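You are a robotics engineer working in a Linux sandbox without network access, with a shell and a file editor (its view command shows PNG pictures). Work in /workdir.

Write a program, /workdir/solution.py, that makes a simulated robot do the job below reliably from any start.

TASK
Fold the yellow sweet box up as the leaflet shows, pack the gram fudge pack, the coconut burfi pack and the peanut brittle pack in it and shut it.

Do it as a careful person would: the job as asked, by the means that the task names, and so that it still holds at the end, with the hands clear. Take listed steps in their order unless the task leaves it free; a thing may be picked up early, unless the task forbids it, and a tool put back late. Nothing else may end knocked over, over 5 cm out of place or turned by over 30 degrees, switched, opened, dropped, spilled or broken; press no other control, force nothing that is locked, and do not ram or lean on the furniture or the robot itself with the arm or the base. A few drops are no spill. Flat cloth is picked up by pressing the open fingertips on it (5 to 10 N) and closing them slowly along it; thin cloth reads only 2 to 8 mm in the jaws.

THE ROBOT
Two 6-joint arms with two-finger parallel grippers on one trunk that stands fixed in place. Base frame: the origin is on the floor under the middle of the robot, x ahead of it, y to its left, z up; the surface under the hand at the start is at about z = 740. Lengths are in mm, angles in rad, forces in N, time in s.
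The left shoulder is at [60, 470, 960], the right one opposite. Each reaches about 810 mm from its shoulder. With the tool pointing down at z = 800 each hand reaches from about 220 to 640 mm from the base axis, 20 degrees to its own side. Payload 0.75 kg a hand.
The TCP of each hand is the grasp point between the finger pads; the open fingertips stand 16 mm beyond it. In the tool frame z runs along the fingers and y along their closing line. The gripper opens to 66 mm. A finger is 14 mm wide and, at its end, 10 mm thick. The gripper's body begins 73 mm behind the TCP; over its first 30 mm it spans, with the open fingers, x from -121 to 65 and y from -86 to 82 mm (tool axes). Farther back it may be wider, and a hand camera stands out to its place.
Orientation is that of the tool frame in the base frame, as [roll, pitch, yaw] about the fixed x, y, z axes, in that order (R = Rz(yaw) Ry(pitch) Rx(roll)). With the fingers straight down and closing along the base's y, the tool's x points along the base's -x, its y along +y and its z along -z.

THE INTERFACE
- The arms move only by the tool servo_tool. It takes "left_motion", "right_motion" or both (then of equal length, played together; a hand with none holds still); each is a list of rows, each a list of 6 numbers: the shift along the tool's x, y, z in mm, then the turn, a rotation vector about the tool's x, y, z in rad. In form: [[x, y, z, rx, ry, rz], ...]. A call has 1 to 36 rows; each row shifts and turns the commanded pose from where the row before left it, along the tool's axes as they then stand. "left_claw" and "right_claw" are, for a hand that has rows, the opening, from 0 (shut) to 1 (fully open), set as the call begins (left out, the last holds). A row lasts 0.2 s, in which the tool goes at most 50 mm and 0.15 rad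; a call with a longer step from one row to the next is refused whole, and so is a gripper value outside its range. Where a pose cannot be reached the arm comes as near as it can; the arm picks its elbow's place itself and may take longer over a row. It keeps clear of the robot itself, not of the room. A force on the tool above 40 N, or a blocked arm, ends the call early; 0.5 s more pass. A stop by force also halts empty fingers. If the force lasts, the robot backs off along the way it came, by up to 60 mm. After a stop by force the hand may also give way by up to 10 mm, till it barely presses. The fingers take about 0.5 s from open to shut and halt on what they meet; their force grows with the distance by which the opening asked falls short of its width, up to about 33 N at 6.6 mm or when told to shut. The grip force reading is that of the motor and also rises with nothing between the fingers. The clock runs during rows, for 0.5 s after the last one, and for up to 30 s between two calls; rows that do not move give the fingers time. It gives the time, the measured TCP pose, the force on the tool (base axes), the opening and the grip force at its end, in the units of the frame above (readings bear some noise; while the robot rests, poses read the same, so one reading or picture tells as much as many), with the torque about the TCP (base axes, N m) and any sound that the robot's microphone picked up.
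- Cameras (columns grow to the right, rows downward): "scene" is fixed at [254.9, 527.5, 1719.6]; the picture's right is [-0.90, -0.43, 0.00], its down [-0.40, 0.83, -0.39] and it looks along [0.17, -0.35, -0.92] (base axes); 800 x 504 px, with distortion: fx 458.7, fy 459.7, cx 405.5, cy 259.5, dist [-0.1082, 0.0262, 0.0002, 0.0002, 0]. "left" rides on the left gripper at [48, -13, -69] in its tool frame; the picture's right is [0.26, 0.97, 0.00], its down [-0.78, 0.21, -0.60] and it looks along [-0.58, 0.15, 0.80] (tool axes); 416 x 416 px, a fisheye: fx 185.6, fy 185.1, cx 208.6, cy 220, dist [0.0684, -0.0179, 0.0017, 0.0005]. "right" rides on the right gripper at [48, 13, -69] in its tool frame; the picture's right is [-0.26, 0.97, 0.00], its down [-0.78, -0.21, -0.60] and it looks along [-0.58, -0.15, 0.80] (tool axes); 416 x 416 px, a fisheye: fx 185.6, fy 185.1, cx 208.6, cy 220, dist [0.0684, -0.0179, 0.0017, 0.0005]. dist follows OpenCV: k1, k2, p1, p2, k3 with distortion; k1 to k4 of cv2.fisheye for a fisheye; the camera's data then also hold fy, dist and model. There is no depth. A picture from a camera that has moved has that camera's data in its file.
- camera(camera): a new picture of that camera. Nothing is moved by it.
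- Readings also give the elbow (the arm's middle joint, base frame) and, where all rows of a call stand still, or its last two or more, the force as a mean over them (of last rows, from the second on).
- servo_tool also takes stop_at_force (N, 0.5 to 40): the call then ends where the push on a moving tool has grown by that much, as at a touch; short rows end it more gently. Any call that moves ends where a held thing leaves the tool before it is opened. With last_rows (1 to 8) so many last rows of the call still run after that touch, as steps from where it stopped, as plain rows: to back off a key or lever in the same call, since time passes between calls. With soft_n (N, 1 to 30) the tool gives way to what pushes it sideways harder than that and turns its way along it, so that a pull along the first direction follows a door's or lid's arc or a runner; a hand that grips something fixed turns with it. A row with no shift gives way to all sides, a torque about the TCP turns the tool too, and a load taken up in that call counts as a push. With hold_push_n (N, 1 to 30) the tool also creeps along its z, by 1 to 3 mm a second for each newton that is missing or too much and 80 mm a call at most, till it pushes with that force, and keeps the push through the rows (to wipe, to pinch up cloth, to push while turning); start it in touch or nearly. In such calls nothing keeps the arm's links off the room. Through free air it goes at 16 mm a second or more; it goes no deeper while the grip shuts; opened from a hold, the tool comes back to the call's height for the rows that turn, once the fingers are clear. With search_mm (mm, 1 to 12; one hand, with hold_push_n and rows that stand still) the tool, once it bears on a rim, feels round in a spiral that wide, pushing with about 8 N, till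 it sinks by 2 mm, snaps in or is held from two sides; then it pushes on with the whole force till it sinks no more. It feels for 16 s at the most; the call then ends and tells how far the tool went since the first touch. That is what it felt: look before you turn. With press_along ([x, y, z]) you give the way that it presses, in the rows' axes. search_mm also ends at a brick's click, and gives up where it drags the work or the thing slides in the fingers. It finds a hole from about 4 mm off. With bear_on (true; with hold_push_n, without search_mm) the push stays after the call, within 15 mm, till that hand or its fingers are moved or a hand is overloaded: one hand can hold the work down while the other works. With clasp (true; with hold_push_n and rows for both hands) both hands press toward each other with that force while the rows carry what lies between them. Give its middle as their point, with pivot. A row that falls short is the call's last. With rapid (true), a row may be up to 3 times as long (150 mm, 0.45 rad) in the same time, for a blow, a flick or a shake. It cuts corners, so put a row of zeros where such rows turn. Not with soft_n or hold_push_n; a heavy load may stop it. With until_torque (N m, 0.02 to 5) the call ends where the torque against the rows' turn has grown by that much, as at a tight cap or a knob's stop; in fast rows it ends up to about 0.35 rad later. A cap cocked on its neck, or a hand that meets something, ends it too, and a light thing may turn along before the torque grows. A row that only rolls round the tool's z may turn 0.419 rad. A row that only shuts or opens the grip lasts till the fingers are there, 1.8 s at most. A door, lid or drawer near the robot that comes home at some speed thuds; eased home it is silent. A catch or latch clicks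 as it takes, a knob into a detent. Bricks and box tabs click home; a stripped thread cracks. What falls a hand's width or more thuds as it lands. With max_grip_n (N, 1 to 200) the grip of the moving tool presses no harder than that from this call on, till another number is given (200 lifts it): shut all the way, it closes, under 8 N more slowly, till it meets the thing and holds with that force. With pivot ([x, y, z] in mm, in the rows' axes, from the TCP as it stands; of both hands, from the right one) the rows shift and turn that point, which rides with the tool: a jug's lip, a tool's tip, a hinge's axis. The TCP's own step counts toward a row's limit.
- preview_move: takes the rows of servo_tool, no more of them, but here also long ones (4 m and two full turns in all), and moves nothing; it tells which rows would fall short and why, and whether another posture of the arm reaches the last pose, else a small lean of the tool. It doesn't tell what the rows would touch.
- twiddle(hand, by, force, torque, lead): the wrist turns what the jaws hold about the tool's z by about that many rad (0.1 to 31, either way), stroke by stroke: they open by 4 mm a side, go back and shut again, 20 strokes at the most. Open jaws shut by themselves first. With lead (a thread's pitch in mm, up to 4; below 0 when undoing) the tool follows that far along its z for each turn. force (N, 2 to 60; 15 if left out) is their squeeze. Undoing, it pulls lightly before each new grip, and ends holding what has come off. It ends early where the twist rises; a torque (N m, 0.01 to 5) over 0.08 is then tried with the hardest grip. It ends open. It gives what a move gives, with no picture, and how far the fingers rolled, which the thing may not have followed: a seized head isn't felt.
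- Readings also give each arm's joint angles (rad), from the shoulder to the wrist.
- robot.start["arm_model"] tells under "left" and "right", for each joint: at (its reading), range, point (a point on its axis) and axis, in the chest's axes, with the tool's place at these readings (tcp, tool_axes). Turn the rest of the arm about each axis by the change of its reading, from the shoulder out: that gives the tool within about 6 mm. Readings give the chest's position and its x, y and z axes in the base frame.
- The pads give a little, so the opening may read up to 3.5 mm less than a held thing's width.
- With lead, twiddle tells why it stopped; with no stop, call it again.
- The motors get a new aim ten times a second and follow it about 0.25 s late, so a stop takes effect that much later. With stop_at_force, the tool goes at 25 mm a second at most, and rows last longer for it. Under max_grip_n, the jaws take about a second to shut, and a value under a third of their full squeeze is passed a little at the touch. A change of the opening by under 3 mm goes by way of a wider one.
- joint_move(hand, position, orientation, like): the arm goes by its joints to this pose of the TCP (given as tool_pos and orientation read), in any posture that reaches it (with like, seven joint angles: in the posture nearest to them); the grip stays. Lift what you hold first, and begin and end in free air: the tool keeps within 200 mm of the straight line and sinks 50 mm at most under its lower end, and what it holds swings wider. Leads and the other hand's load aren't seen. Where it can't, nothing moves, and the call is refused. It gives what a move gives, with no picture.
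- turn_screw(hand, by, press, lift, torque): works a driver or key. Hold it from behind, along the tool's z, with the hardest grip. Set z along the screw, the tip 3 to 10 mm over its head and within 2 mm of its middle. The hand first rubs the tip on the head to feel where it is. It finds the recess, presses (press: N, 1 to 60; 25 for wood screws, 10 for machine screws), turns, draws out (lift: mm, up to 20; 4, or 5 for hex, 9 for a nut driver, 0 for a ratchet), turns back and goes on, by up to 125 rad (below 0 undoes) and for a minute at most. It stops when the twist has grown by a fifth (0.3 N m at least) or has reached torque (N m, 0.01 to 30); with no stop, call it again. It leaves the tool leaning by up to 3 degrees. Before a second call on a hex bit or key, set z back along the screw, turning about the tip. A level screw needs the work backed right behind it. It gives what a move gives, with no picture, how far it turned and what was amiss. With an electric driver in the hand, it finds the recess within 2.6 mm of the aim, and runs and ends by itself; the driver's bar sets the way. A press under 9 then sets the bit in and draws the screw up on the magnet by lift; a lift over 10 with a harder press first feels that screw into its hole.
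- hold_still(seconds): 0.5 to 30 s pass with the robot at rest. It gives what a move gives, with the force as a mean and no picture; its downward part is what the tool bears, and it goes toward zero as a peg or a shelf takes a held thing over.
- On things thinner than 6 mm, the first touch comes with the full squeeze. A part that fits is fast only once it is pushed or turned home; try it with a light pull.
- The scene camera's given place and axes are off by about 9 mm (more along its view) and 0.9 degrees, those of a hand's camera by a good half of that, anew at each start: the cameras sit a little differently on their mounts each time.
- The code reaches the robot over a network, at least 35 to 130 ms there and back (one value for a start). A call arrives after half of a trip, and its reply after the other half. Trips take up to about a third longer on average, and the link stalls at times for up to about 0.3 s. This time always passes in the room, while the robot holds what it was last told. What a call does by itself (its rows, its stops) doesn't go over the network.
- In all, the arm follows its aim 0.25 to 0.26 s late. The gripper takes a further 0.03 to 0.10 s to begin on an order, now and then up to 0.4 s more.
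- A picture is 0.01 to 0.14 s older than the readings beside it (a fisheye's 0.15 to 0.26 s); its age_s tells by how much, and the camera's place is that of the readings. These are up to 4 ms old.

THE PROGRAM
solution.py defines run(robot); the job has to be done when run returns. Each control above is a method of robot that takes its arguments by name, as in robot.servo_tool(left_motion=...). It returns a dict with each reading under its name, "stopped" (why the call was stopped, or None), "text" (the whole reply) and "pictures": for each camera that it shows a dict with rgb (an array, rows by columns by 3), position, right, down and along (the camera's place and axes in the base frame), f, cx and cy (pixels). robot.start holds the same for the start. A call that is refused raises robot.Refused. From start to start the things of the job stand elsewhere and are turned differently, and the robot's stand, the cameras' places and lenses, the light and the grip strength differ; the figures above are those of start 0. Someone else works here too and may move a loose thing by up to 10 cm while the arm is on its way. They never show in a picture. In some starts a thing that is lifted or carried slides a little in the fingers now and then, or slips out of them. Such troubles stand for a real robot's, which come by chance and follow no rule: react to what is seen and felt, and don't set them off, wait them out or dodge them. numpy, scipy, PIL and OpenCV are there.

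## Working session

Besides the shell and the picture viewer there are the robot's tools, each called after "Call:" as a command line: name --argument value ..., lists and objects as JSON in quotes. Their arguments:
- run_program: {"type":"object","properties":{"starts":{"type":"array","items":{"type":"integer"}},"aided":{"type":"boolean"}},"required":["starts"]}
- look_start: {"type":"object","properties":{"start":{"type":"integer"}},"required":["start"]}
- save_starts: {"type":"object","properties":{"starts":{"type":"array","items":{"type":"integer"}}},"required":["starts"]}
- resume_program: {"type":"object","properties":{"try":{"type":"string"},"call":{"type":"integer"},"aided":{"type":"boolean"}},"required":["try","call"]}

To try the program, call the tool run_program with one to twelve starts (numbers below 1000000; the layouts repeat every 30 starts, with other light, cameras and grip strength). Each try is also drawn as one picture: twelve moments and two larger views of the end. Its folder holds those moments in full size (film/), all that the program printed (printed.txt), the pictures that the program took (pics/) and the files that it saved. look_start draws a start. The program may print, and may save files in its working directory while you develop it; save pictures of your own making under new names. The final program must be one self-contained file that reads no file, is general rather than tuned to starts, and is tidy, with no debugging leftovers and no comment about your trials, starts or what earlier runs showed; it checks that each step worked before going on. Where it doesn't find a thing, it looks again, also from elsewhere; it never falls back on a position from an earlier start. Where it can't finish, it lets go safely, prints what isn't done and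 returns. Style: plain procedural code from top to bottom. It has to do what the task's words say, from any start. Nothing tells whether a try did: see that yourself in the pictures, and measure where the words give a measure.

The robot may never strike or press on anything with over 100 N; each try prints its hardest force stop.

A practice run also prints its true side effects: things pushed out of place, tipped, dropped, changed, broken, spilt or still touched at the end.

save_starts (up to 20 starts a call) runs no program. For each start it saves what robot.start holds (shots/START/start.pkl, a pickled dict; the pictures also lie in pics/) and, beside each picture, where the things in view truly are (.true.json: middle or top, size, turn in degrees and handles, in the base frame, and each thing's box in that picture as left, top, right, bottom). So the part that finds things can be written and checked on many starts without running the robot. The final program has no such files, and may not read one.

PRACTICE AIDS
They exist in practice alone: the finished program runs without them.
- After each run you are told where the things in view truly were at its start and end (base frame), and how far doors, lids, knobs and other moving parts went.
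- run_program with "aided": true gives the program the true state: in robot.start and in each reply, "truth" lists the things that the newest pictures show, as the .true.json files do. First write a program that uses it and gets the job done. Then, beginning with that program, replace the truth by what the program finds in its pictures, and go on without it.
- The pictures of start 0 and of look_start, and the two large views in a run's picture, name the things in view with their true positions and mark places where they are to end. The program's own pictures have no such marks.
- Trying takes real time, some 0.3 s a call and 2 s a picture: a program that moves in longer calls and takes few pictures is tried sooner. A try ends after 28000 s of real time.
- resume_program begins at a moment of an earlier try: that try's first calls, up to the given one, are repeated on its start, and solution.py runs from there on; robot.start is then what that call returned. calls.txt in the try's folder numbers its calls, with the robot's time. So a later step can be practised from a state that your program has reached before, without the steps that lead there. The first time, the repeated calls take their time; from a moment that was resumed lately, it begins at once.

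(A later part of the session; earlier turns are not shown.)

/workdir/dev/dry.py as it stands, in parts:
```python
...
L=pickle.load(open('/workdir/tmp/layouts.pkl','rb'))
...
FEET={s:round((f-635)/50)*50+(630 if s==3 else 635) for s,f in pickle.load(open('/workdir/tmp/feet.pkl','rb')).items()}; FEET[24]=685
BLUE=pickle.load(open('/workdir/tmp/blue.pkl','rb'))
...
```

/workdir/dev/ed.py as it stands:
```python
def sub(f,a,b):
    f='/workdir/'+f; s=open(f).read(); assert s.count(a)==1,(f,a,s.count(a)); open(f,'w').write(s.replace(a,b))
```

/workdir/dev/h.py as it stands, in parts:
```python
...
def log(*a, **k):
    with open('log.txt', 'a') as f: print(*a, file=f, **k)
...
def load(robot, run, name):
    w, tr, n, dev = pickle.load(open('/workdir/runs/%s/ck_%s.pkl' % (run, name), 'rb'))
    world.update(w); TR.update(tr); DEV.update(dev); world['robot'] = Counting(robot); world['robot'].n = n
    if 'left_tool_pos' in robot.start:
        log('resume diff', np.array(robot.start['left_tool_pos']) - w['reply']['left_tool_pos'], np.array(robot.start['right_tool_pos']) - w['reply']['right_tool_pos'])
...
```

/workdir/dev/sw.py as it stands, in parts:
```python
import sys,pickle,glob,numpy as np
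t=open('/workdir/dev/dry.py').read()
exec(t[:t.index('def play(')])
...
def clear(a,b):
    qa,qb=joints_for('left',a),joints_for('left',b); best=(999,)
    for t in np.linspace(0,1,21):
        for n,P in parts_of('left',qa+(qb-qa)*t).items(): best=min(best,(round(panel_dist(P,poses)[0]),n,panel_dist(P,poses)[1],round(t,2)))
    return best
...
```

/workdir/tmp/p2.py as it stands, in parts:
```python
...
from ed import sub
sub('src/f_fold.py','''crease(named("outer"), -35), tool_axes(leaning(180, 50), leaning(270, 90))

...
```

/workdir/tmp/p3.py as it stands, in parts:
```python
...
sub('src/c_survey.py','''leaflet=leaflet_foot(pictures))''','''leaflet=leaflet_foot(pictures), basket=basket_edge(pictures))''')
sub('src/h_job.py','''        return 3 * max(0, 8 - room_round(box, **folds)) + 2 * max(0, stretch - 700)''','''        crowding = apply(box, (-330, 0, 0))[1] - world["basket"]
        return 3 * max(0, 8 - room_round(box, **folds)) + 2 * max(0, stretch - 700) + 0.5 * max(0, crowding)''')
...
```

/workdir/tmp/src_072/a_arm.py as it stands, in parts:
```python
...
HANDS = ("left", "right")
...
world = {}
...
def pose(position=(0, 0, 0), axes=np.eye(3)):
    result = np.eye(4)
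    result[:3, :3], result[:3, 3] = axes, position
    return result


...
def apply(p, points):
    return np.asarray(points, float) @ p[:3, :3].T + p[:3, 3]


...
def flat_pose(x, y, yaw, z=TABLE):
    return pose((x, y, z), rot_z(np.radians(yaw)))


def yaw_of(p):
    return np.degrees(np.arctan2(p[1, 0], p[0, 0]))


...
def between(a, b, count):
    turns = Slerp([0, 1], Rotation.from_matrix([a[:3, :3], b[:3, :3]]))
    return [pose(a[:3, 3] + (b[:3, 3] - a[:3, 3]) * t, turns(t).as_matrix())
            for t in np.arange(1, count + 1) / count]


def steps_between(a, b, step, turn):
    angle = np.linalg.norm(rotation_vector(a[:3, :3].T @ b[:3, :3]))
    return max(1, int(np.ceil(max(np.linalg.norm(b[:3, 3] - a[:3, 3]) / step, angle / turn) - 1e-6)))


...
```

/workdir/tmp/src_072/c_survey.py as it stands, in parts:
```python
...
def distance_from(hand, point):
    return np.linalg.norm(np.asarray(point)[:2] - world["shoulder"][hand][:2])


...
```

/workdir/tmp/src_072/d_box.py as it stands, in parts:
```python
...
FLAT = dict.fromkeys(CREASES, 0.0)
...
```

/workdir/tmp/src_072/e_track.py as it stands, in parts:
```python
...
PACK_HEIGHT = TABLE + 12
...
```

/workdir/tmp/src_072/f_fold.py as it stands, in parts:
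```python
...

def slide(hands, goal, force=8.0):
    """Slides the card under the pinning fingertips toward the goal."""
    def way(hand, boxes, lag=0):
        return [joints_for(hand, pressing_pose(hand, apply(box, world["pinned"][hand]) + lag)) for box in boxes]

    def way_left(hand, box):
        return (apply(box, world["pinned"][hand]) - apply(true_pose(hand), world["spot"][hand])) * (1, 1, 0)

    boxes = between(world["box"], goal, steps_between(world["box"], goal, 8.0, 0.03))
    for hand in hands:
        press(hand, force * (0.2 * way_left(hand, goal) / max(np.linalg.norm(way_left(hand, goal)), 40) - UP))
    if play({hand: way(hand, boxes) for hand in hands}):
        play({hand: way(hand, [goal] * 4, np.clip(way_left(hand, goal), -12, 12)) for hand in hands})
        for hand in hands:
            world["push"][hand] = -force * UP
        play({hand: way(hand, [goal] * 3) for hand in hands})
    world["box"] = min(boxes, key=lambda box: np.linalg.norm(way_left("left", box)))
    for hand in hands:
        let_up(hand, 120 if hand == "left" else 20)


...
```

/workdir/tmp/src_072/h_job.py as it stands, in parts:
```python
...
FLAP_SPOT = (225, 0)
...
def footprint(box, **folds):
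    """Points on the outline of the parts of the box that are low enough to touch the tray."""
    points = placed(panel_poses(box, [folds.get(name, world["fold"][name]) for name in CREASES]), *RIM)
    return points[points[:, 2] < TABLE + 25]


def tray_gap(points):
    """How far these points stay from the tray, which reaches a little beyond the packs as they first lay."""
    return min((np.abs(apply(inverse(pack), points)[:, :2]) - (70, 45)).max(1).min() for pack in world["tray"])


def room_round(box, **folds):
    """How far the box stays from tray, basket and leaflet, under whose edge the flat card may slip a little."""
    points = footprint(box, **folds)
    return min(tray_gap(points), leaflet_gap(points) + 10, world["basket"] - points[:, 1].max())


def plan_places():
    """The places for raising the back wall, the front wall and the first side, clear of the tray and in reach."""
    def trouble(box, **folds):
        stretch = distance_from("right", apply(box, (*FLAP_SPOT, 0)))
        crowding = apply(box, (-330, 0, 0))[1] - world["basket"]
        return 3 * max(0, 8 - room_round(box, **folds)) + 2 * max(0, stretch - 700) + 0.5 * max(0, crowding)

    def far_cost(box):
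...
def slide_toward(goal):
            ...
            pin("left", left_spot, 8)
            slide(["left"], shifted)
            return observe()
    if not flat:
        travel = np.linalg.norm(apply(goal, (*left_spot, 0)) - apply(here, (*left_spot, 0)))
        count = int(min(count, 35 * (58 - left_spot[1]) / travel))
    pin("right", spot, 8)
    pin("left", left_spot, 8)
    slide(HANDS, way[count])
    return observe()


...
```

```bash
cd /workdir && cat sl; cat tr; sed -n 1,22p runs/072_start71/log.txt | cut -c1-170; ./tr 072_start71 163 252 170 | head -60
```

```text
#!/bin/bash
# sl RUNDIR : sequence of ops with counts, stops
grep -E "^[0-9]|STOP|END|TROUBLE|Error" /workdir/runs/$1/log.txt | awk '{ if ($1=="STOP") printf "[STOP%s] ", $2; else if ($1=="END") print $0; else printf "%s ", $4 }' | sed -E 's/slide_toward/sl/g; s/overfold_/of_/g; s/_wall//g; s/hold_box/h/g; s/fold_in/fi/g; s/lift_flap/LF/g; s/raise_flap/RF/g; s/crease_top/CT/g; s/roll_side/ROLL/g; s/seat_side/seat/g; s/nudge_/n_/g; s/carry_box/carry/g' | cut -c1-${2:-700}
#!/bin/bash
# tr RUNDIR FROM TO [WIDTH]
awk -v a=$2 -v b=$3 '$1>=a && $1<=b' /workdir/runs/$1/trace.txt | grep -v 'observe' | sed -E 's/  */ /g; s/\[ /[/g; s/ \]/]/g; s/ [a-z_>]*>([a-z_]*) / \1 /; s/\.0,/,/g; s/\.0\]/]/g' | cut -c1-${4:-170}
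cal {'scene': 1, 'right': 6, 'left': 9} cpu 6 L [ 1.8  0.   0.1 -3.3 -1.5  1.1] R [ 0.  -0.   0.7 -2.   0.3 -1.2]
place [ 307.8  233.9 -102.1] edge 0.0 leaflet 687.0 basket 690.8 true [307.0, 236.0, 741.0] -101.0
  pack01 c59 find_packs gram (560 -73 74) ERR 5 1 -0 z 753 tilt 0
  pack02 c59 find_packs coconut (488 -51 70) ERR 3 -1 1 z 753 tilt 0
  pack03 c59 find_packs peanut (417 -27 74) ERR 4 0 1 z 753 tilt 0
01 c67 t125  (308 236 -102)  A 0.99 ERR 0 2 -0
02 c98 t171 slide_toward (329 304 -88)  A 0.99 ERR 0 2 -0
03 c113 t191 hold_box (329 303 -88)  A 0.99 ERR -0 3 1
04 c134 t232 lift_wing (331 299 -89) lw=40 A 0.99 ERR 0 2 1
05 c162 t299 overfold_back_wall (328 299 -89) b=90 lid=-4 lbe=-31 rbe=-31 A 0.98 ERR 0 3 0
  STOP 182 row 14 (right hand): the force on the tool passed its limit at 40 N  raise_walls>move_box>slide_toward>slide
06 c194 t346 slide_toward (393 310 -90) b=87 lid=-4 lbe=-31 rbe=-32 A 0.99 ERR -0 2 0
  STOP 211 row 6 (left hand): the force on the tool passed its limit at 40 N  raise_walls>move_box>slide_toward>slide
07 c223 t383 slide_toward (416 309 -89) b=85 lbe=-30 rbe=-31 A 0.99 ERR -0 2 0
08 c252 t423 slide_toward (436 311 -88) b=85 lbe=-31 rbe=-32 A 0.99 ERR -0 2 0
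09 c267 t444 hold_box (431 307 -87) b=85 lbe=-30 rbe=-31 A 0.99 ERR 0 2 -0
10 c287 t480 lift_front_wall (445 307 -90) f=19 b=85 lbe=-30 rbe=-30 A 0.99 ERR 0 3 -0
11 c306 t522 overfold_front_wall (446 306 -91) f=88 b=84 lfe=-8 lbe=-30 rfe=-9 rbe=-31 A 0.99 ERR -1 3 0
12 c322 t579 fold_in (446 306 -91) f=88 b=82 lid=-3 lfe=-10 lbe=87 rfe=-9 rbe=-31 A 0.99 ERR 0 2 0
13 c338 t633 fold_in (447 306 -91) f=75 b=83 lid=-3 lfe=87 lbe=88 rfe=-9 rbe=-30 A 0.99 ERR 1 3 0
14 c359 t672 lift_flap (447 304 -91) f=75 b=83 lid=-4 li=21 lfe=86 lbe=86 rfe=-9 rbe=-31 A 0.99 ERR 0 2 0 li=21/27
15 c378 t727 raise_flap (448 304 -91) f=75 b=85 lid=-4 lo=47 li=33 lfe=87 lbe=87 rfe=-10 rbe=-31 A 0.98 ERR 1 2 -0
163 r press 6 tip [213.6 4.1 10.6] miss [-0.5 -1.1 5.6] F [5. -3. -0.9] g 65.9 rbe=-33 | box [327, 301, 741] yaw -88 tilt 0
164 r let_up 3 tip [226.2 -1. 42.6] miss [-1.2 -1.1 -3.7] F [-13.9 7.7 -6.] g 65.9 rbe=-33 | box [327, 301, 741] yaw -88 tilt 0
165 l swing 8 tip [-249.4 -40.4 113.8] miss [5.6 -1.6 -3.9] F [2.7 -8.8 0.6] g 0.0 rbe=-33 | box [327, 301, 741] yaw -88 tilt 0
166 r swing 3 tip [235.5 31. 65.4] miss [0.3 0.1 1.5] F [1.9 -1.1 -6.4] g 0.0 rbe=-33 | box [327, 301, 741] yaw -88 tilt 0
167 r set_down 3 tip [215.5 44.6 19.1] miss [0.8 1.3 8.1] F [13.1 -9.8 3.6] g 0.0 rbe=-33 | box [327, 301, 741] yaw -88 tilt 0
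168 r settle 1 tip [213.9 43.8 10.4] miss [-0.7 0.6 -0.6] F [13.5 -8.1 4.4] g 0.0 rbe=-33 | box [327, 301, 741] yaw -88 tilt 0
169 r settle 1 tip [212.6 44.2 14.4] miss [-2.1 1. 3.4] F [4.7 -2.8 -3.] g 0.0 rbe=-33 | box [327, 301, 741] yaw -88 tilt 0
170 r settle 1 tip [211.3 44.7 14.] miss [-3.3 1.5 2.9] F [-13. 8.1 -3.1] g 0.0 rbe=-33 | box [327, 301, 741] yaw -88 tilt 0
171 r set_down 2 tip [211.4 44.1 6.6] miss [-3.2 0.9 1.6] F [15. -9.1 6.6] g 0.0 rbe=-33 | box [327, 302, 741] yaw -88 tilt 0
172 r press 4 tip [211.6 43.7 5.9] miss [-3.1 0.5 0.9] F [-4.7 3.5 12.] g 0.0 rbe=-33 | box [326, 301, 741] yaw -88 tilt 0
173 l swing 3 tip [-226.7 31. 66.] miss [3.8 -0.7 -1.5] F [0.6 -9.2 1.] g 0.0 lbe=-33 rbe=-33 | box [326, 301, 741] yaw -88 tilt 0
174 l set_down 3 tip [-228.6 13.2 13.6] miss [2.4 4.8 -0.8] F [0.1 4.1 3.1] g 0.0 lbe=-33 rbe=-33 | box [326, 301, 741] yaw -88 tilt 0
175 l settle 1 tip [-230.2 8.1 13.3] miss [0.9 -0.2 -1.] F [-0.4 9.9 -5.2] g 0.0 lbe=-33 rbe=-33 | box [326, 301, 741] yaw -88 tilt 0
176 l settle 1 tip [-231.4 6.6 14.8] miss [-0.2 -1.6 0.4] F [0.9 -0.8 -5.3] g 0.0 lbe=-33 rbe=-33 | box [326, 301, 741] yaw -88 tilt 0
177 l settle 1 tip [-232.2 6.1 14.1] miss [-0.9 -2.1 -0.3] F [0.9 -4.4 3.3] g 0.0 lbe=-33 rbe=-33 | box [326, 301, 741] yaw -88 tilt 0
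178 l set_down 2 tip [-231.9 5.3 7.3] miss [-0.7 -2.8 -1.1] F [1.1 -7. 3.] g 0.0 lbe=-33 rbe=-33 | box [326, 301, 741] yaw -88 tilt 0
179 l press 4 tip [-231.8 6.7 4.5] miss [-0.6 -1.6 -3.9] F [-1.6 0.3 13.6] g 0.0 lbe=-33 rbe=-33 | box [327, 301, 741] yaw -88 tilt 0
180 l press 2 tip [-231.8 6.9 4.3] miss [-0.6 -1.4 -4.1] F [-1.3 -8.3 12.] g 0.0 lbe=-33 rbe=-33 | box [327, 300, 741] yaw -88 tilt 0
181 r press 2 tip [213. 43.9 5.7] miss [-1.8 0.7 0.7] F [-3.8 -3.2 10.9] g 0.0 lbe=-33 rbe=-33 | box [328, 300, 741] yaw -88 tilt 0
182 l slide 15 tip [-237.2 92.3 3.2] miss [2.8 -19.3 0.8] F [-1.7 12.1 3.9] g 0.0 lbe=-33 rbe=-33 | box [391, 311, 741] yaw -89 tilt 0
182 r slide 15 tip [212.2 136.9 4.4] miss [5.1 -24.1 -2.1] F [-2.5 2.6 0.] g 0.0 lbe=-33 rbe=-33 | box [391, 311, 741] yaw -89 tilt 0
183 l press 2 tip [-230.4 8.3 3.7] miss [0.1 -0.1 0.5] F [-0.3 11.4 1.4] g 0.0 lbe=-33 rbe=-33 | box [391, 311, 741] yaw -89 tilt 0
184 l let_up 6 tip [-231.6 4.3 137.2] miss [-1.2 -4.1 -1.] F [0.4 -1.7 -5.4] g 0.0 lbe=-33 rbe=-33 | box [391, 311, 741] yaw -89 tilt 0
185 r press 2 tip [219.5 40.8 4.8] miss [-0.5 -1.2 0.4] F [2.5 -1.4 -3.1] g 0.0 lbe=-33 rbe=-33 | box [391, 311, 741] yaw -89 tilt 0
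186 r let_up 2 tip [226.2 35.3 41.6] miss [-3.3 1. 6.4] F [-16.4 12.7 -4.8] g 0.0 lbe=-33 rbe=-33 | box [391, 311, 741] yaw -89 tilt 0
195 l swing 7 tip [-252.2 -43.5 115.4] miss [2.8 -4.6 -0.7] F [3.2 -10.2 -0.8] g 0.2 rbe=-33 | box [391, 311, 741] yaw -89 tilt 0
196 r swing 2 tip [236.8 26.1 67.3] miss [-2.9 -0.6 6.1] F [-13.5 9. -4.9] g 0.0 rbe=-33 | box [391, 311, 741] yaw -89 tilt 0
197 r set_down 3 tip [213.5 40.5 22.7] miss [-1.7 -2.7 10.8] F [15.4 -10.4 2.6] g 0.0 rbe=-33 | box [391, 311, 741] yaw -89 tilt 0
198 r settle 1 tip [215.3 42. 11.] miss [-0. -1.1 -0.8] F [14.4 -10. 4.2] g 0.0 rbe=-33 | box [391, 311, 741] yaw -89 tilt 0
199 r settle 1 tip [214.1 43.6 12.1] miss [-1.2 0.6 0.3] F [16. -11.5 4.] g 0.0 rbe=-33 | box [391, 311, 741] yaw -89 tilt 0
200 r settle 1 tip [214.3 44.5 11.6] miss [-1. 1.3 -0.2] F [-16.1 10.8 -5.6] g 0.0 rbe=-33 | box [391, 311, 741] yaw -89 tilt 0
201 r set_down 2 tip [213.5 45.1 8.] miss [-1.9 1.9 2.2] F [16.5 -11. 4.1] g 0.0 rbe=-33 | box [391, 311, 741] yaw -89 tilt 0
202 r press 4 tip [214.3 43.7 6.4] miss [-1.1 0.6 0.7] F [-4.1 3.6 10.3] g 0.0 rbe=-33 | box [391, 310, 741] yaw -89 tilt 0
203 l swing 2 tip [-230. -15.1 66.7] miss [0.8 -4.6 -0.1] F [2. -9.5 3.1] g 0.2 lbe=-33 rbe=-33 | box [391, 310, 741] yaw -89 tilt 0
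204 l set_down 3 tip [-232. -34.4 15.2] miss [-1. -0.6 1.5] F [0.2 3.3 3.] g 0.2 lbe=-33 rbe=-33 | box [391, 310, 741] yaw -89 tilt 0
205 l settle 1 tip [-230.9 -35.6 12.5] miss [0.1 -1.7 -1.2] F [0.8 -5.8 3.6] g 0.2 lbe=-33 rbe=-33 | box [391, 310, 741] yaw -89 tilt 0
206 l settle 1 tip [-231.3 -33.9 14.] miss [-0.2 -0.1 0.4] F [0.1 -1. -5.6] g 0.2 lbe=-33 rbe=-33 | box [391, 310, 741] yaw -89 tilt 0
207 l set_down 2 tip [-230.9 -33.9 7.8] miss [0.2 -0.1 0.2] F [1. -5.9 3.7] g 0.2 lbe=-33 rbe=-33 | box [391, 310, 741] yaw -89 tilt 0
208 l press 4 tip [-231.1 -33. 4.6] miss [-0. 0.7 -3.] F [-2.7 4.7 11.5] g 0.2 lbe=-33 rbe=-33 | box [390, 310, 741] yaw -89 tilt 0
209 l press 2 tip [-231. -32.6 4.2] miss [0. 1.1 -3.4] F [-2.4 -2.6 11.7] g 0.2 lbe=-33 rbe=-33 | box [391, 310, 741] yaw -89 tilt 0
210 r press 2 tip [215. 44. 6.3] miss [-0.5 0.9 0.6] F [8.1 -12. 10.9] g 0.0 lbe=-33 rbe=-33 | box [391, 310, 741] yaw -89 tilt 0
211 l slide 6 tip [-228.6 -12.7 6.1] miss [1.2 -13.6 1.4] F [0.7 -2.6 2.2] g 0.2 lbe=-33 rbe=-33 | box [415, 310, 741] yaw -87 tilt 0
211 r slide 6 tip [217.6 90.8 6.8] miss [3.9 -10.1 0.2] F [-17. 13.1 -0.9] g 0.0 lbe=-33 rbe=-33 | box [415, 310, 741] yaw -87 tilt 0
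212 l press 2 tip [-229.8 -35.4 5.5] miss [-0.1 1. -0.5] F [-0.2 -2.2 0.7] g 0.2 lbe=-33 rbe=-33 | box [415, 310, 741] yaw -87 tilt 0
213 l let_up 6 tip [-229. -38.1 138.1] miss [0.7 -1.7 -2.9] F [0.8 -2.4 -5.2] g 0.2 rbe=-33 | box [415, 310, 741] yaw -87 tilt 0
214 r press 2 tip [220.2 49.6 7.1] miss [0.5 -2.3 0.4] F [-9.9 9.2 -5.2] g 0.1 rbe=-33 | box [414, 311, 741] yaw -88 tilt 0
215 r let_up 2 tip [226.5 40.5 45.3] miss [-3.3 -3.1 8.3] F [-16. 13.8 -4.9] g 0.1 rbe=-33 | box [414, 311, 741] yaw -88 tilt 0
224 l swing 7 tip [-253.3 -41.6 111.2] miss [1.9 -2.7 -4.] F [1.7 -10.1 -0.9] g 0.0 rbe=-33 | box [414, 311, 741] yaw -88 tilt 0
225 r swing 2 tip [237.3 19.4 67.2] miss [-3.6 -4.7 7.5] F [-14.2 10.8 -6.6] g 0.1 rbe=-33 | box [414, 311, 741] yaw -88 tilt 0
226 r set_down 3 tip [212.3 36.1 23.5] miss [-3.3 -7.1 11.4] F [16.2 -12.8 3.2] g 0.1 rbe=-33 | box [414, 311, 741] yaw -88 tilt 0
227 r settle 1 tip [214.2 40.8 10.7] miss [-1.5 -2.4 -1.3] F [14.8 -11.5 4.8] g 0.1 rbe=-33 | box [414, 311, 741] yaw -88 tilt 0
228 r settle 1 tip [215.3 43.9 12.] miss [-0.3 0.7 -0.1] F [-0.3 -0.2 -3.] g 0.1 rbe=-33 | box [414, 311, 741] yaw -88 tilt 0
229 r set_down 2 tip [215.7 45.5 7.7] miss [0.1 2.2 1.6] F [9.5 -6.4 3.6] g 0.1 rbe=-33 | box [414, 311, 741] yaw -88 tilt 0
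230 r press 4 tip [216.9 44. 6.6] miss [1.1 0.8 0.7] F [2. -2. 10.9] g 0.1 rbe=-33 | box [413, 310, 741] yaw -88 tilt 0
231 l swing 2 tip [-230.8 -14.1 64.4] miss [-0.1 -2. -2.5] F [0.7 -9.9 1.2] g 0.0 lbe=-33 rbe=-33 | box [413, 310, 741] yaw -88 tilt 0
232 l set_down 3 tip [-231.4 -31.9 10.9] miss [-0.3 2. -2.] F [0.3 3.9 3.2] g 0.0 lbe=-33 rbe=-33 | box [413, 310, 741] yaw -88 tilt 0
233 l settle 1 tip [-231.3 -34.3 12.1] miss [-0.1 -0.3 -0.8] F [-2.1 9.3 -5.5] g 0.0 lbe=-33 rbe=-33 | box [413, 310, 741] yaw -88 tilt 0
234 l set_down 2 tip [-230.9 -36.4 5.4] miss [0.2 -2.4 -1.5] F [1.3 -8.9 5.4] g 0.0 lbe=-33 rbe=-33 | box [413, 310, 741] yaw -88 tilt 0
235 l press 4 tip [-230.9 -34.9 4.] miss [0.3 -0.9 -2.9] F [-1.3 -5.7 14.] g 0.0 lbe=-33 rbe=-33 | box [414, 310, 741] yaw -88 tilt 0
236 l press 2 tip [-230.9 -34.8 3.9] miss [0.3 -0.8 -3.] F [-1.3 -9.1 13.] g 0.0 lbe=-33 rbe=-33 | box [414, 310, 741] yaw -88 tilt 0
```

```bash
cd /workdir && python3 - <<'E'
import pickle,glob,numpy as np
w,tr,n,dev=pickle.load(open('/workdir/runs/072_start71/ck_05.pkl','rb'))
print({k:v for k,v in tr['small steel tray'].items()})
for k in ('05','06','07','08','09','10'):
    w,tr,n,dev=pickle.load(open('/workdir/runs/072_start71/ck_%s.pkl'%k,'rb'))
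    t=tr['small steel tray']; a=np.radians(t['yaw']); R=np.array([[np.cos(a),-np.sin(a)],[np.sin(a),np.cos(a)]])
    s=np.array(t['size'][:2])/2
    C=np.array([(x*s[0],y*s[1]) for x in(-1,1) for y in (-1,1)])@R.T+t['centre'][:2]
    b=tr['box']; a=np.radians(b['yaw']); R=np.array([[np.cos(a),-np.sin(a)],[np.sin(a),np.cos(a)]])
    print(k,C.round().tolist(),'in box frame',((C-b['centre'][:2])@R).round().tolist(), [ (tr[p+' pack']['centre'],tr[p+' pack']['tilt']) for p in ('peanut brittle',)])
E
python3 dev/dry.py 11 n | tail -30 | cut -c1-200; ls runs/072_start71/film runs/072_start71/pics | head -40
```

```text
{'name': 'small steel tray', 'centre': [489.0, -45.0, 744.0], 'size': [140.0, 240.0, 8.0], 'yaw': 73.0, 'tilt': 0, 'foot_top_z': [740.0, 748.0], 'n': 162}
05 [[583.0, -147.0], [354.0, -77.0], [624.0, -13.0], [395.0, 57.0]] in box frame [[455.0, 242.0], [377.0, 15.0], [322.0, 287.0], [244.0, 60.0]] [([417.0, -23.0, 753.0], 0)]
06 [[594.0, -172.0], [384.0, -56.0], [662.0, -50.0], [452.0, 66.0]] in box frame [[487.0, 195.0], [367.0, -13.0], [366.0, 265.0], [246.0, 57.0]] [([456.0, -17.0, 753.0], 0)]
07 [[597.0, -183.0], [398.0, -49.0], [676.0, -67.0], [477.0, 67.0]] in box frame [[500.0, 166.0], [359.0, -28.0], [387.0, 248.0], [246.0, 54.0]] [([472.0, -16.0, 753.0], 0)]
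08 [[599.0, -188.0], [405.0, -47.0], [681.0, -75.0], [487.0, 66.0]] in box frame [[509.0, 138.0], [358.0, -48.0], [400.0, 227.0], [249.0, 40.0]] [([480.0, -16.0, 753.0], 0)]
09 [[599.0, -191.0], [405.0, -50.0], [681.0, -78.0], [487.0, 63.0]] in box frame [[511.0, 135.0], [357.0, -49.0], [404.0, 225.0], [249.0, 41.0]] [([479.0, -19.0, 753.0], 0)]
10 [[601.0, -192.0], [405.0, -55.0], [681.0, -77.0], [485.0, 60.0]] in box frame [[504.0, 149.0], [363.0, -45.0], [391.0, 232.0], [250.0, 38.0]] [([479.0, -22.0, 753.0], 0)]
11 ok rows 4388 obs 37 s(328 315 -87) s(440 315 -87) c(360 210 65) c(400 340 -65) b(320 60) b(320 60) b(320 40)
r move_box>slide_toward>slide fish/ground min 1 n 1 [11]
r hold_box>pin>set_down fish/ground min 11 n 1 [11]
l fold_side>fold_in d405/left wing min 4 n 1 [11]
l fold_side>fold_in rail/left front ear min 5 n 1 [11]
l fold_side>fold_in fish/left front ear min 7 n 1 [11]
l fold_side>fold_in rail/left wing min 9 n 1 [11]
l fold_side>fold_in d405/lid min 4 n 1 [11]
l fold_side>crease_wall_top d405/tuck min 9 n 1 [11]
l fold_side>roll_side rail/left inner min 6 n 1 [11]
l fold_side>roll_side d405/left inner min 9 n 1 [11]
l fold_side>roll_side>set_grip rail/left inner min 6 n 1 [11]
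l fold_side>roll_side>set_grip d405/left inner min 9 n 1 [11]
l fold_side>seat_side>set_down d405/tuck min 9 n 1 [11]
l fold_side>seat_side>let_up d405/tuck min 10 n 1 [11]
l fold_side>fold_in d405/right wing min 0 n 1 [11]
l fold_side>fold_in rail/right front ear min 5 n 1 [11]
l fold_side>fold_in rail/right wing min 7 n 1 [11]
l fold_side>roll_side rail/right inner min 5 n 1 [11]
l fold_side>roll_side fish/right inner min 0 n 1 [11]
l fold_side>roll_side d405/right inner min 6 n 1 [11]
l fold_side>roll_side>set_grip rail/right inner min 7 n 1 [11]
l fold_side>roll_side>set_grip fish/right inner min 3 n 1 [11]
l fold_side>roll_side>set_grip d405/right inner min 6 n 1 [11]
l shut_box>bend_tuck rail/front min 1 n 1 [11]
l shut_box>shut_lid fish/tuck min 6 n 1 [11]
l shut_box>shut_lid rail/tuck min 0 n 1 [11]
l shut_box>shut_lid d405/tuck min 4 n 1 [11]
l shut_box>shut_lid d405/right wing min 10 n 1 [11]
l shut_box>shut_lid>let_up rail/tuck min 0 n 1 [11]
runs/072_start71/film:
00_0s.png
01_46s.png
02_94s.png
03_191s.png
04_307s.png
05_474s.png
06_686s.png
07_856s.png
08_1054s.png
09_1442s.png
10_1747s.png
11_2125s.png

runs/072_start71/pics:
000_left.json
000_left.png
000_right.json
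000_right.png
000_scene.json
000_scene.png
004_left.json
004_left.png
008_scene.json
008_scene.png
012_left.json
012_left.png
015_left.json
015_left.png
019_left.json
019_left.png
022_left.json
022_left.png
027_left.json
027_left.png
030_left.json
030_left.png
034_left.json
034_left.png
038_left.json
```

```bash
cd /workdir && cat > dev/traymv.py <<'E'
import pickle,glob,sys,numpy as np
for d in sorted(sum([glob.glob('/workdir/runs/%s_start*'%r) for r in sys.argv[1:]],[])):
    last=None; out=[]; ops={l.split()[0]:l.split()[3] for l in open(d+'/log.txt') if l[0].isdigit()}; lb=None
    for f in sorted(glob.glob(d+'/ck_[0-9]*.pkl')):
        w,tr,n,dev=pickle.load(open(f,'rb')); t=tr.get('small steel tray')
        if not t: continue
        p=np.r_[t['centre'][:2],t['yaw']]; b=tr['box']; bb='(%d %d %d)'%(*b['centre'][:2],b['yaw'])
        if last is not None and np.abs(p-last).max()>2: out.append('%s %s %s %s>%s'%(f[-6:-4],ops.get(f[-6:-4]),(p-last).astype(int),lb,bb))
        last=p; lb=bb
    if out: print(d[-11:],'L%d'%(int(d.split('start')[1])%30),*out,sep='\n    ')
E
python3 dev/traymv.py 069 070 071 072; sed -n 60,140p dev/dry.py
```

```text
069_start11
    L11
    06 slide_toward [ 9 -3 -3] (325 300 -87)>(391 311 -88)
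070_start41
    L11
    06 slide_toward [14 -5 -4] (328 302 -88)>(393 311 -88)
070_start55
    L25
    32 pack_box [ 6 19  7] (408 336 -66)>(400 351 -68)
071_start33
    L3
    02 slide_toward [-2 -6  0] (331 346 -124)>(323 305 -125)
071_start36
    L6
    35 pack_box [ 7 -1  0] (400 340 -65)>(400 340 -65)
072_start71
    L11
    06 slide_toward [ 34  -8 -12] (326 299 -88)>(391 311 -89)
    07 slide_toward [14 -5 -5] (391 311 -89)>(414 311 -88)
    08 slide_toward [ 6 -3 -2] (414 311 -88)>(434 313 -87)
    09 hold_box [ 0 -3  0] (434 313 -87)>(429 309 -86)
072_start85
    L25
    32 pack_box [ 6 18  8] (407 339 -66)>(405 340 -66)
    return G['look_round'](0)
def survey():
    world['place']=np.array(L[S['s']]['box']); world.update(box=flat_pose(*world['place']),fold=dict.fromkeys(CREASES,0.0),locked=set(CREASES),leaflet=FEET[S['s']],edge=(FEET[S['s']]-487)*(FEET[S['s']]>720),basket=BLUE[S['s']])
    swing("left", downward("left", (370, 380, 1070)))
    park("left"); park("right")
    for hand, count in (("left", 8), ("right", 6)):
        for p in survey_poses(hand, count): swing(hand, p)
        park(hand)
def find_pack(pictures,name,near=None): return S['packs'][name]
def wrap_fn(name,after):
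    f=G[name]
    def g(*a,**k):
        r=f(*a,**k); after(r,*a); return r
    G[name]=g
def put(r,name,slot):
    if r: S['packs'][name]=world['box']@flat_pose(50*slot,0,90,10)
def brought(r,name,spot): S['packs'][name]=world['packs'][name]; S['seq'].append('b(%.0f %.0f)'%tuple(world['packs'][name][:2,3]))
wrap_fn('put_in',put); wrap_fn('bring_nearer',brought)
nop=lambda *a,**k:0
G.update(realign=nop,lengthwise_shift=nop,pack_colour=nop,play=play,observe=observe,survey=survey,settle=nop,press=press,pause=nop,look=nop,add_evidence=nop,holding=lambda h:True,true_pose=aimed_pose,true_joints=lambda h:world['aim'][h],gap=lambda h:2,find_pack=find_pack)
for s in (map(int,sys.argv[1].split(',')) if len(sys.argv)>1 and sys.argv[1]!='all' else L):
    l=L[s]; world.clear(); world.update(mount=w0['mount'],shoulder=l['shoulder'],offset={h:np.zeros(6) for h in HANDS},trim={h:np.zeros(6) for h in HANDS},push={h:np.zeros(3) for h in HANDS},spot={h:np.zeros(3) for h in HANDS},aim=dict(l['q']),pinned={},clicks=0)
    S.update(s=s,rows=0,obs=0,seq=[],packs={n:flat_pose(*p,PACK_HEIGHT) for n,p in l['packs'].items()}); OPEN.update(left=66,right=66)
    try:
        fold_box(); pack_box(); shut_box(); clear_hands(); res='ok'
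    except Trouble as e:
        res='TROUBLE %s %s'%(e,[f.name+':'+str(f.lineno) for f in traceback.extract_tb(e.__traceback__) if f.name not in SKIP])
    print(s,res,'rows',S['rows'],'obs',S['obs'],*[x.replace('slide_toward','s').replace('carry_box','c') for x in S['seq'] if '(' in x or sys.argv[2:]==['v']],flush=True)
for k,v in REP.items(): print(*k,'min',min(v.values()),'n',len(v),[s for s in v if v[s]==min(v.values())][:4])
```

```bash
cd /workdir && cat > dev/places.py <<'E'
import sys
sys.argv=['x','none']
s=open('/workdir/dev/dry.py').read(); exec(s[:s.index('for s in (map(int')])
for s in L:
    l=L[s]; world.clear(); world.update(shoulder=l['shoulder'],offset={h:np.zeros(6) for h in HANDS},fold=dict(FLAT),leaflet=FEET[s],edge=(FEET[s]-487)*(FEET[s]>720),basket=BLUE[s],tray=[flat_pose(*p,PACK_HEIGHT) for p in l['packs'].values()],box=flat_pose(*l['box']))
    near,far,farther=plan_places()
    f=lambda b,**k:'(%3d %3d %4d) t%3d r%3d d%d'%(*b[:2,3],yaw_of(b),tray_gap(footprint(b,**k)),room_round(b,**k),distance_from('right',apply(b,(*FLAP_SPOT,0))))
    print('%2d'%s,f(world['box'])[:19],'|',f(near),'|',f(far,back=90),'|',f(farther,back=90,front=90),'| way',int(min(tray_gap(footprint(b,back=90)) for b in between(near,far,10))))
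E
python3 dev/places.py
```

```text
 0 (347 310 -107) t 65 | (328 315  -87) t 17 r 17 d626 | (440 315  -87) t 12 r 12 d683 | (460 315  -87) t 18 r 18 d695 | way 12
 1 (346 372  -59) t 59 | (312 395  -87) t 32 r 32 d692 | (440 335  -87) t  7 r  7 d700 | (460 335  -87) t 21 r 21 d711 | way -2
 2 (386 340  -61) t115 | (328 305  -87) t 51 r 43 d617 | (440 305  -87) t 60 r 60 d675 | (460 305  -87) t 65 r 65 d687 | way 48
 3 (331 346 -124) t 34 | (312 325  -87) t 78 r  4 d628 | (440 325  -87) t  7 r  7 d691 | (460 325  -87) t  6 r  6 d703 | way 7
 4 (316 381  -87) t 55 | (328 355  -87) t 26 r 26 d662 | (458 355 -111) t 10 r 10 d692 | (448 355 -111) t 14 r 14 d687 | way 10
 5 (298 354  -86) t105 | (312 325  -87) t 79 r  9 d628 | (440 325  -87) t 10 r 10 d691 | (460 325  -87) t  9 r  9 d703 | way 10
 6 (422 254  -50) t 55 | (328 310  -87) t 78 r 78 d621 | (440 310  -87) t 75 r 75 d679 | (460 310  -87) t 77 r 77 d691 | way 74
 7 (414 261  -80) t 18 | (338 305  -87) t 78 r 78 d621 | (456 305  -87) t 52 r 52 d684 | (460 305  -87) t 50 r 50 d687 | way 48
 8 (369 272  -95) t 32 | (328 255  -87) t 30 r 30 d573 | (440 255  -87) t 25 r 25 d635 | (460 255  -87) t 31 r 31 d647 | way 22
 9 (351 272 -110) t 81 | (328 305  -87) t116 r 43 d617 | (440 305  -87) t113 r 81 d675 | (460 305  -87) t112 r 81 d687 | way 113
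10 (264 292  -77) t 28 | (312 370  -87) t 52 r  9 d669 | (458 370 -111) t  3 r  3 d705 | (448 370 -111) t 10 r 10 d700 | way 3
11 (307 236 -101) t  8 | (328 315  -87) t 16 r 16 d626 | (440 315  -87) t 10 r 10 d683 | (460 315  -87) t 16 r 16 d695 | way 9
12 (332 341  -93) t 81 | (328 310  -87) t 51 r 43 d621 | (440 310  -87) t 48 r 48 d679 | (460 310  -87) t 46 r 46 d691 | way 48
13 (346 309  -99) t  5 | (328 355  -87) t 51 r 43 d662 | (456 355 -103) t 11 r 11 d697 | (460 355 -103) t  9 r  9 d699 | way 11
14 (442 289  -58) t 95 | (338 255  -87) t105 r 81 d578 | (456 255  -87) t 59 r 59 d645 | (460 255  -87) t 58 r 58 d647 | way 59
15 (308 333  -87) t118 | (328 310  -87) t 91 r 43 d621 | (440 310  -87) t 60 r 60 d679 | (460 310  -87) t 54 r 54 d691 | way 60
16 (414 272  -85) t102 | (338 305  -87) t167 r 81 d621 | (456 305  -87) t116 r 81 d684 | (460 305  -87) t114 r 81 d687 | way 116
17 (259 339  -78) t 65 | (312 340  -87) t 46 r  9 d641 | (444 340  -91) t  8 r  8 d697 | (460 340  -91) t  9 r  9 d706 | way 7
18 (458 289  -57) t 54 | (338 305  -87) t 99 r 81 d621 | (456 305  -87) t 41 r 41 d684 | (460 305  -87) t 37 r 37 d687 | way 38
19 (357 259 -105) t 96 | (328 255  -87) t108 r 81 d573 | (440 255  -87) t 67 r 67 d635 | (460 255  -87) t 60 r 60 d647 | way 67
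20 (363 257  -59) t 44 | (328 310  -87) t 83 r 43 d621 | (440 310  -87) t 87 r 87 d679 | (460 310  -87) t 87 r 87 d691 | way 83
21 (284 322 -106) t 64 | (312 320  -87) t 13 r  9 d623 | (440 320  -87) t 12 r 12 d687 | (460 320  -87) t 16 r 16 d699 | way 7
22 (371 321  -97) t 76 | (328 305  -87) t 89 r 81 d617 | (440 305  -87) t 24 r 24 d675 | (460 305  -87) t 15 r 15 d687 | way 24
23 (380 285  -69) t 90 | (328 255  -87) t 92 r 81 d573 | (440 255  -87) t 40 r 40 d635 | (460 255  -87) t 30 r 30 d647 | way 40
24 (341 386  -81) t 67 | (328 320  -87) t 11 r 11 d630 | (440 320  -87) t  8 r  8 d687 | (460 320  -87) t 11 r 11 d699 | way 7
25 (369 338 -116) t 39 | (328 320  -87) t 14 r 14 d630 | (440 320  -87) t  9 r  9 d687 | (460 320  -87) t  8 r  8 d699 | way 9
26 (346 380  -78) t131 | (328 310  -87) t 86 r 86 d621 | (440 310  -87) t 36 r 36 d679 | (460 310  -87) t 26 r 26 d691 | way 36
27 (432 380  -68) t110 | (328 310  -87) t 32 r 32 d621 | (440 310  -87) t 26 r 26 d679 | (460 310  -87) t 32 r 32 d691 | way 26
28 (342 204  -71) t  7 | (328 310  -87) t108 r 43 d621 | (440 310  -87) t 63 r 63 d679 | (460 310  -87) t 54 r 54 d691 | way 63
29 (401 309  -76) t 47 | (338 310  -87) t 79 r 79 d626 | (456 310  -87) t 27 r 27 d688 | (460 310  -87) t 25 r 25 d691 | way 27
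```

```bash
cd /workdir && python3 - <<'E'
exec(open('dev/ed.py').read())
sub('src/f_fold.py','''def slide(hands, goal, force=8.0):
    """Slides the card under the pinning fingertips toward the goal."""''','''def slide(hands, goal, sidestep=0.0, force=8.0):
    """Slides the card under the pinning fingertips toward the goal, after a sidestep to the left."""''')
sub('src/f_fold.py','''    boxes = between(world["box"], goal, steps_between(world["box"], goal, 8.0, 0.03))
''','''    aside = pose((0, sidestep, 0)) @ world["box"]
    boxes = [b for leg in ((world["box"], aside), (aside, goal)) for b in between(*leg, steps_between(*leg, 8.0, 0.03))]
''')
sub('src/h_job.py','''    slide(HANDS, way[count])
''','''    slide(HANDS, way[count], np.clip(12 - min(tray_gap(footprint(b)) for b in way[:count + 1]), 0, 15))
''')
sub('src/h_job.py','''        return 3 * max(0, 8 - room_round(box, **folds)) + 2 * max(0, stretch - 700) + 0.5 * max(0, crowding)
''','''        return (3 * max(0, 8 - room_round(box, **folds)) + 0.2 * max(0, 14 - tray_gap(footprint(box, **folds)))
                + 2 * max(0, stretch - 700) + 0.5 * max(0, crowding))
''')
E
awk 'length>120' src/*.py; python3 dev/places.py | awk '$0 ~ /way -?[0-9]$|way 1[0-9]$/'; for s in 32 35 37 39 42 56 59 71 75 76 85 88; do echo -n "$s: "; ./sl 072_start$s | sed 's/END.*//; s/^([0-9]* //; s/pack_box/P/g; s/lift_//g'; done
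```

```text
 0 (347 310 -107) t 65 | (328 320  -87) t 22 r 22 d630 | (440 320  -87) t 17 r 17 d687 | (460 320  -87) t 23 r 23 d699 | way 16
 1 (346 372  -59) t 59 | (312 395  -87) t 32 r 32 d692 | (440 335  -87) t  7 r  7 d700 | (460 335  -87) t 21 r 21 d711 | way -2
 3 (331 346 -124) t 34 | (312 330  -87) t 82 r  4 d632 | (440 330  -87) t 11 r 11 d696 | (460 330  -87) t  9 r  9 d707 | way 11
 4 (316 381  -87) t 55 | (328 360  -87) t 31 r 31 d666 | (458 360 -111) t 14 r 14 d696 | (448 360 -111) t 18 r 18 d691 | way 14
 5 (298 354  -86) t105 | (312 330  -87) t 83 r  9 d632 | (440 330  -87) t 14 r 14 d696 | (460 330  -87) t 13 r 13 d707 | way 14
10 (264 292  -77) t 28 | (312 370  -87) t 52 r  9 d669 | (458 370 -111) t  3 r  3 d705 | (448 370 -111) t 10 r 10 d700 | way 3
11 (307 236 -101) t  8 | (328 320  -87) t 19 r 19 d630 | (440 320  -87) t 15 r 15 d687 | (460 320  -87) t 21 r 21 d699 | way 12
13 (346 309  -99) t  5 | (328 355  -87) t 51 r 43 d662 | (456 355 -103) t 11 r 11 d697 | (460 355 -103) t  9 r  9 d699 | way 11
17 (259 339  -78) t 65 | (312 355  -87) t 60 r  9 d655 | (444 340  -91) t  8 r  8 d697 | (460 340  -91) t  9 r  9 d706 | way 8
21 (284 322 -106) t 64 | (312 330  -87) t 19 r  9 d632 | (440 325  -87) t 17 r 17 d691 | (460 325  -87) t 21 r 21 d703 | way 13
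24 (341 386  -81) t 67 | (328 330  -87) t 21 r 21 d639 | (440 325  -87) t 13 r 13 d691 | (460 325  -87) t 16 r 16 d703 | way 12
25 (369 338 -116) t 39 | (328 325  -87) t 19 r 19 d635 | (440 325  -87) t 14 r 14 d691 | (460 325  -87) t 13 r 13 d703 | way 13
32: sl sl sl h wing of_back sl sl h front of_front fi fi LF RF n_front CT n_front ROLL seat fi carry h fi fi LF RF CT ROLL seat fi carry P P [STOP902] P [STOP923] P P bend_tuck shut_lid 
35: sl h wing wing of_back sl sl sl h front of_front fi fi LF RF n_front CT n_front [STOP482] ROLL seat fi carry h fi fi LF RF CT [STOP669] ROLL seat fi carry P P P fi bend_tuck shut_lid 
37: sl h wing of_back sl sl h front of_front fi fi LF RF n_front CT [STOP412] ROLL seat fi carry h fi fi LF RF CT [STOP612] ROLL seat fi carry P P [STOP821] P P fi bend_tuck shut_lid 
39: sl h wing wing of_back sl sl h front of_front fi fi LF RF n_front CT n_front [STOP435] ROLL seat fi carry h fi fi LF RF CT [STOP637] ROLL seat fi carry P P P bend_tuck shut_lid 
42: sl sl h wing of_back sl sl h front of_front fi fi LF RF n_front CT ROLL seat fi carry h fi fi LF RF CT ROLL seat fi carry P P P P fi bend_tuck shut_lid 
56: sl h wing of_back [STOP179] sl sl h front of_front fi fi LF RF n_front CT [STOP405] ROLL seat fi carry h fi fi LF RF CT [STOP605] [STOP608] ROLL seat fi carry P P P fi bend_tuck shut_lid 
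59: sl h wing of_back sl sl h front of_front fi fi LF RF n_front CT n_front [STOP431] ROLL seat fi carry h fi fi LF RF CT [STOP621] ROLL seat fi carry P P P bend_tuck shut_lid 
71: sl h wing of_back [STOP182] sl [STOP211] sl sl h front of_front fi fi LF RF n_front CT ROLL seat fi carry h fi fi LF LF LF RF CT ROLL seat fi carry P P P P fi bend_tuck shut_lid 
75: sl h wing of_back sl sl h front of_front fi fi LF RF n_front CT n_front ROLL seat fi carry h fi fi LF RF CT ROLL seat fi carry [STOP726] P [STOP757] P P P P bend_tuck shut_lid 
76: sl h wing of_back sl sl h front of_front sl h fi fi LF RF n_front CT n_front [STOP469] [STOP470] ROLL seat fi carry h fi fi LF RF CT [STOP672] [STOP675] ROLL seat fi carry P [STOP823] P [STOP872] P P P fi fi bend_tuck shut_lid 
85: sl h wing wing of_back sl sl h front of_front fi fi LF RF n_front CT ROLL seat fi carry h fi fi LF RF CT ROLL seat fi carry P P P fi bend_tuck shut_lid 
88: sl sl h wing of_back sl sl h front of_front fi fi LF RF n_front CT [STOP436] ROLL seat fi carry h fi fi LF RF CT [STOP636] ROLL seat fi carry P P P bend_tuck shut_lid 
```

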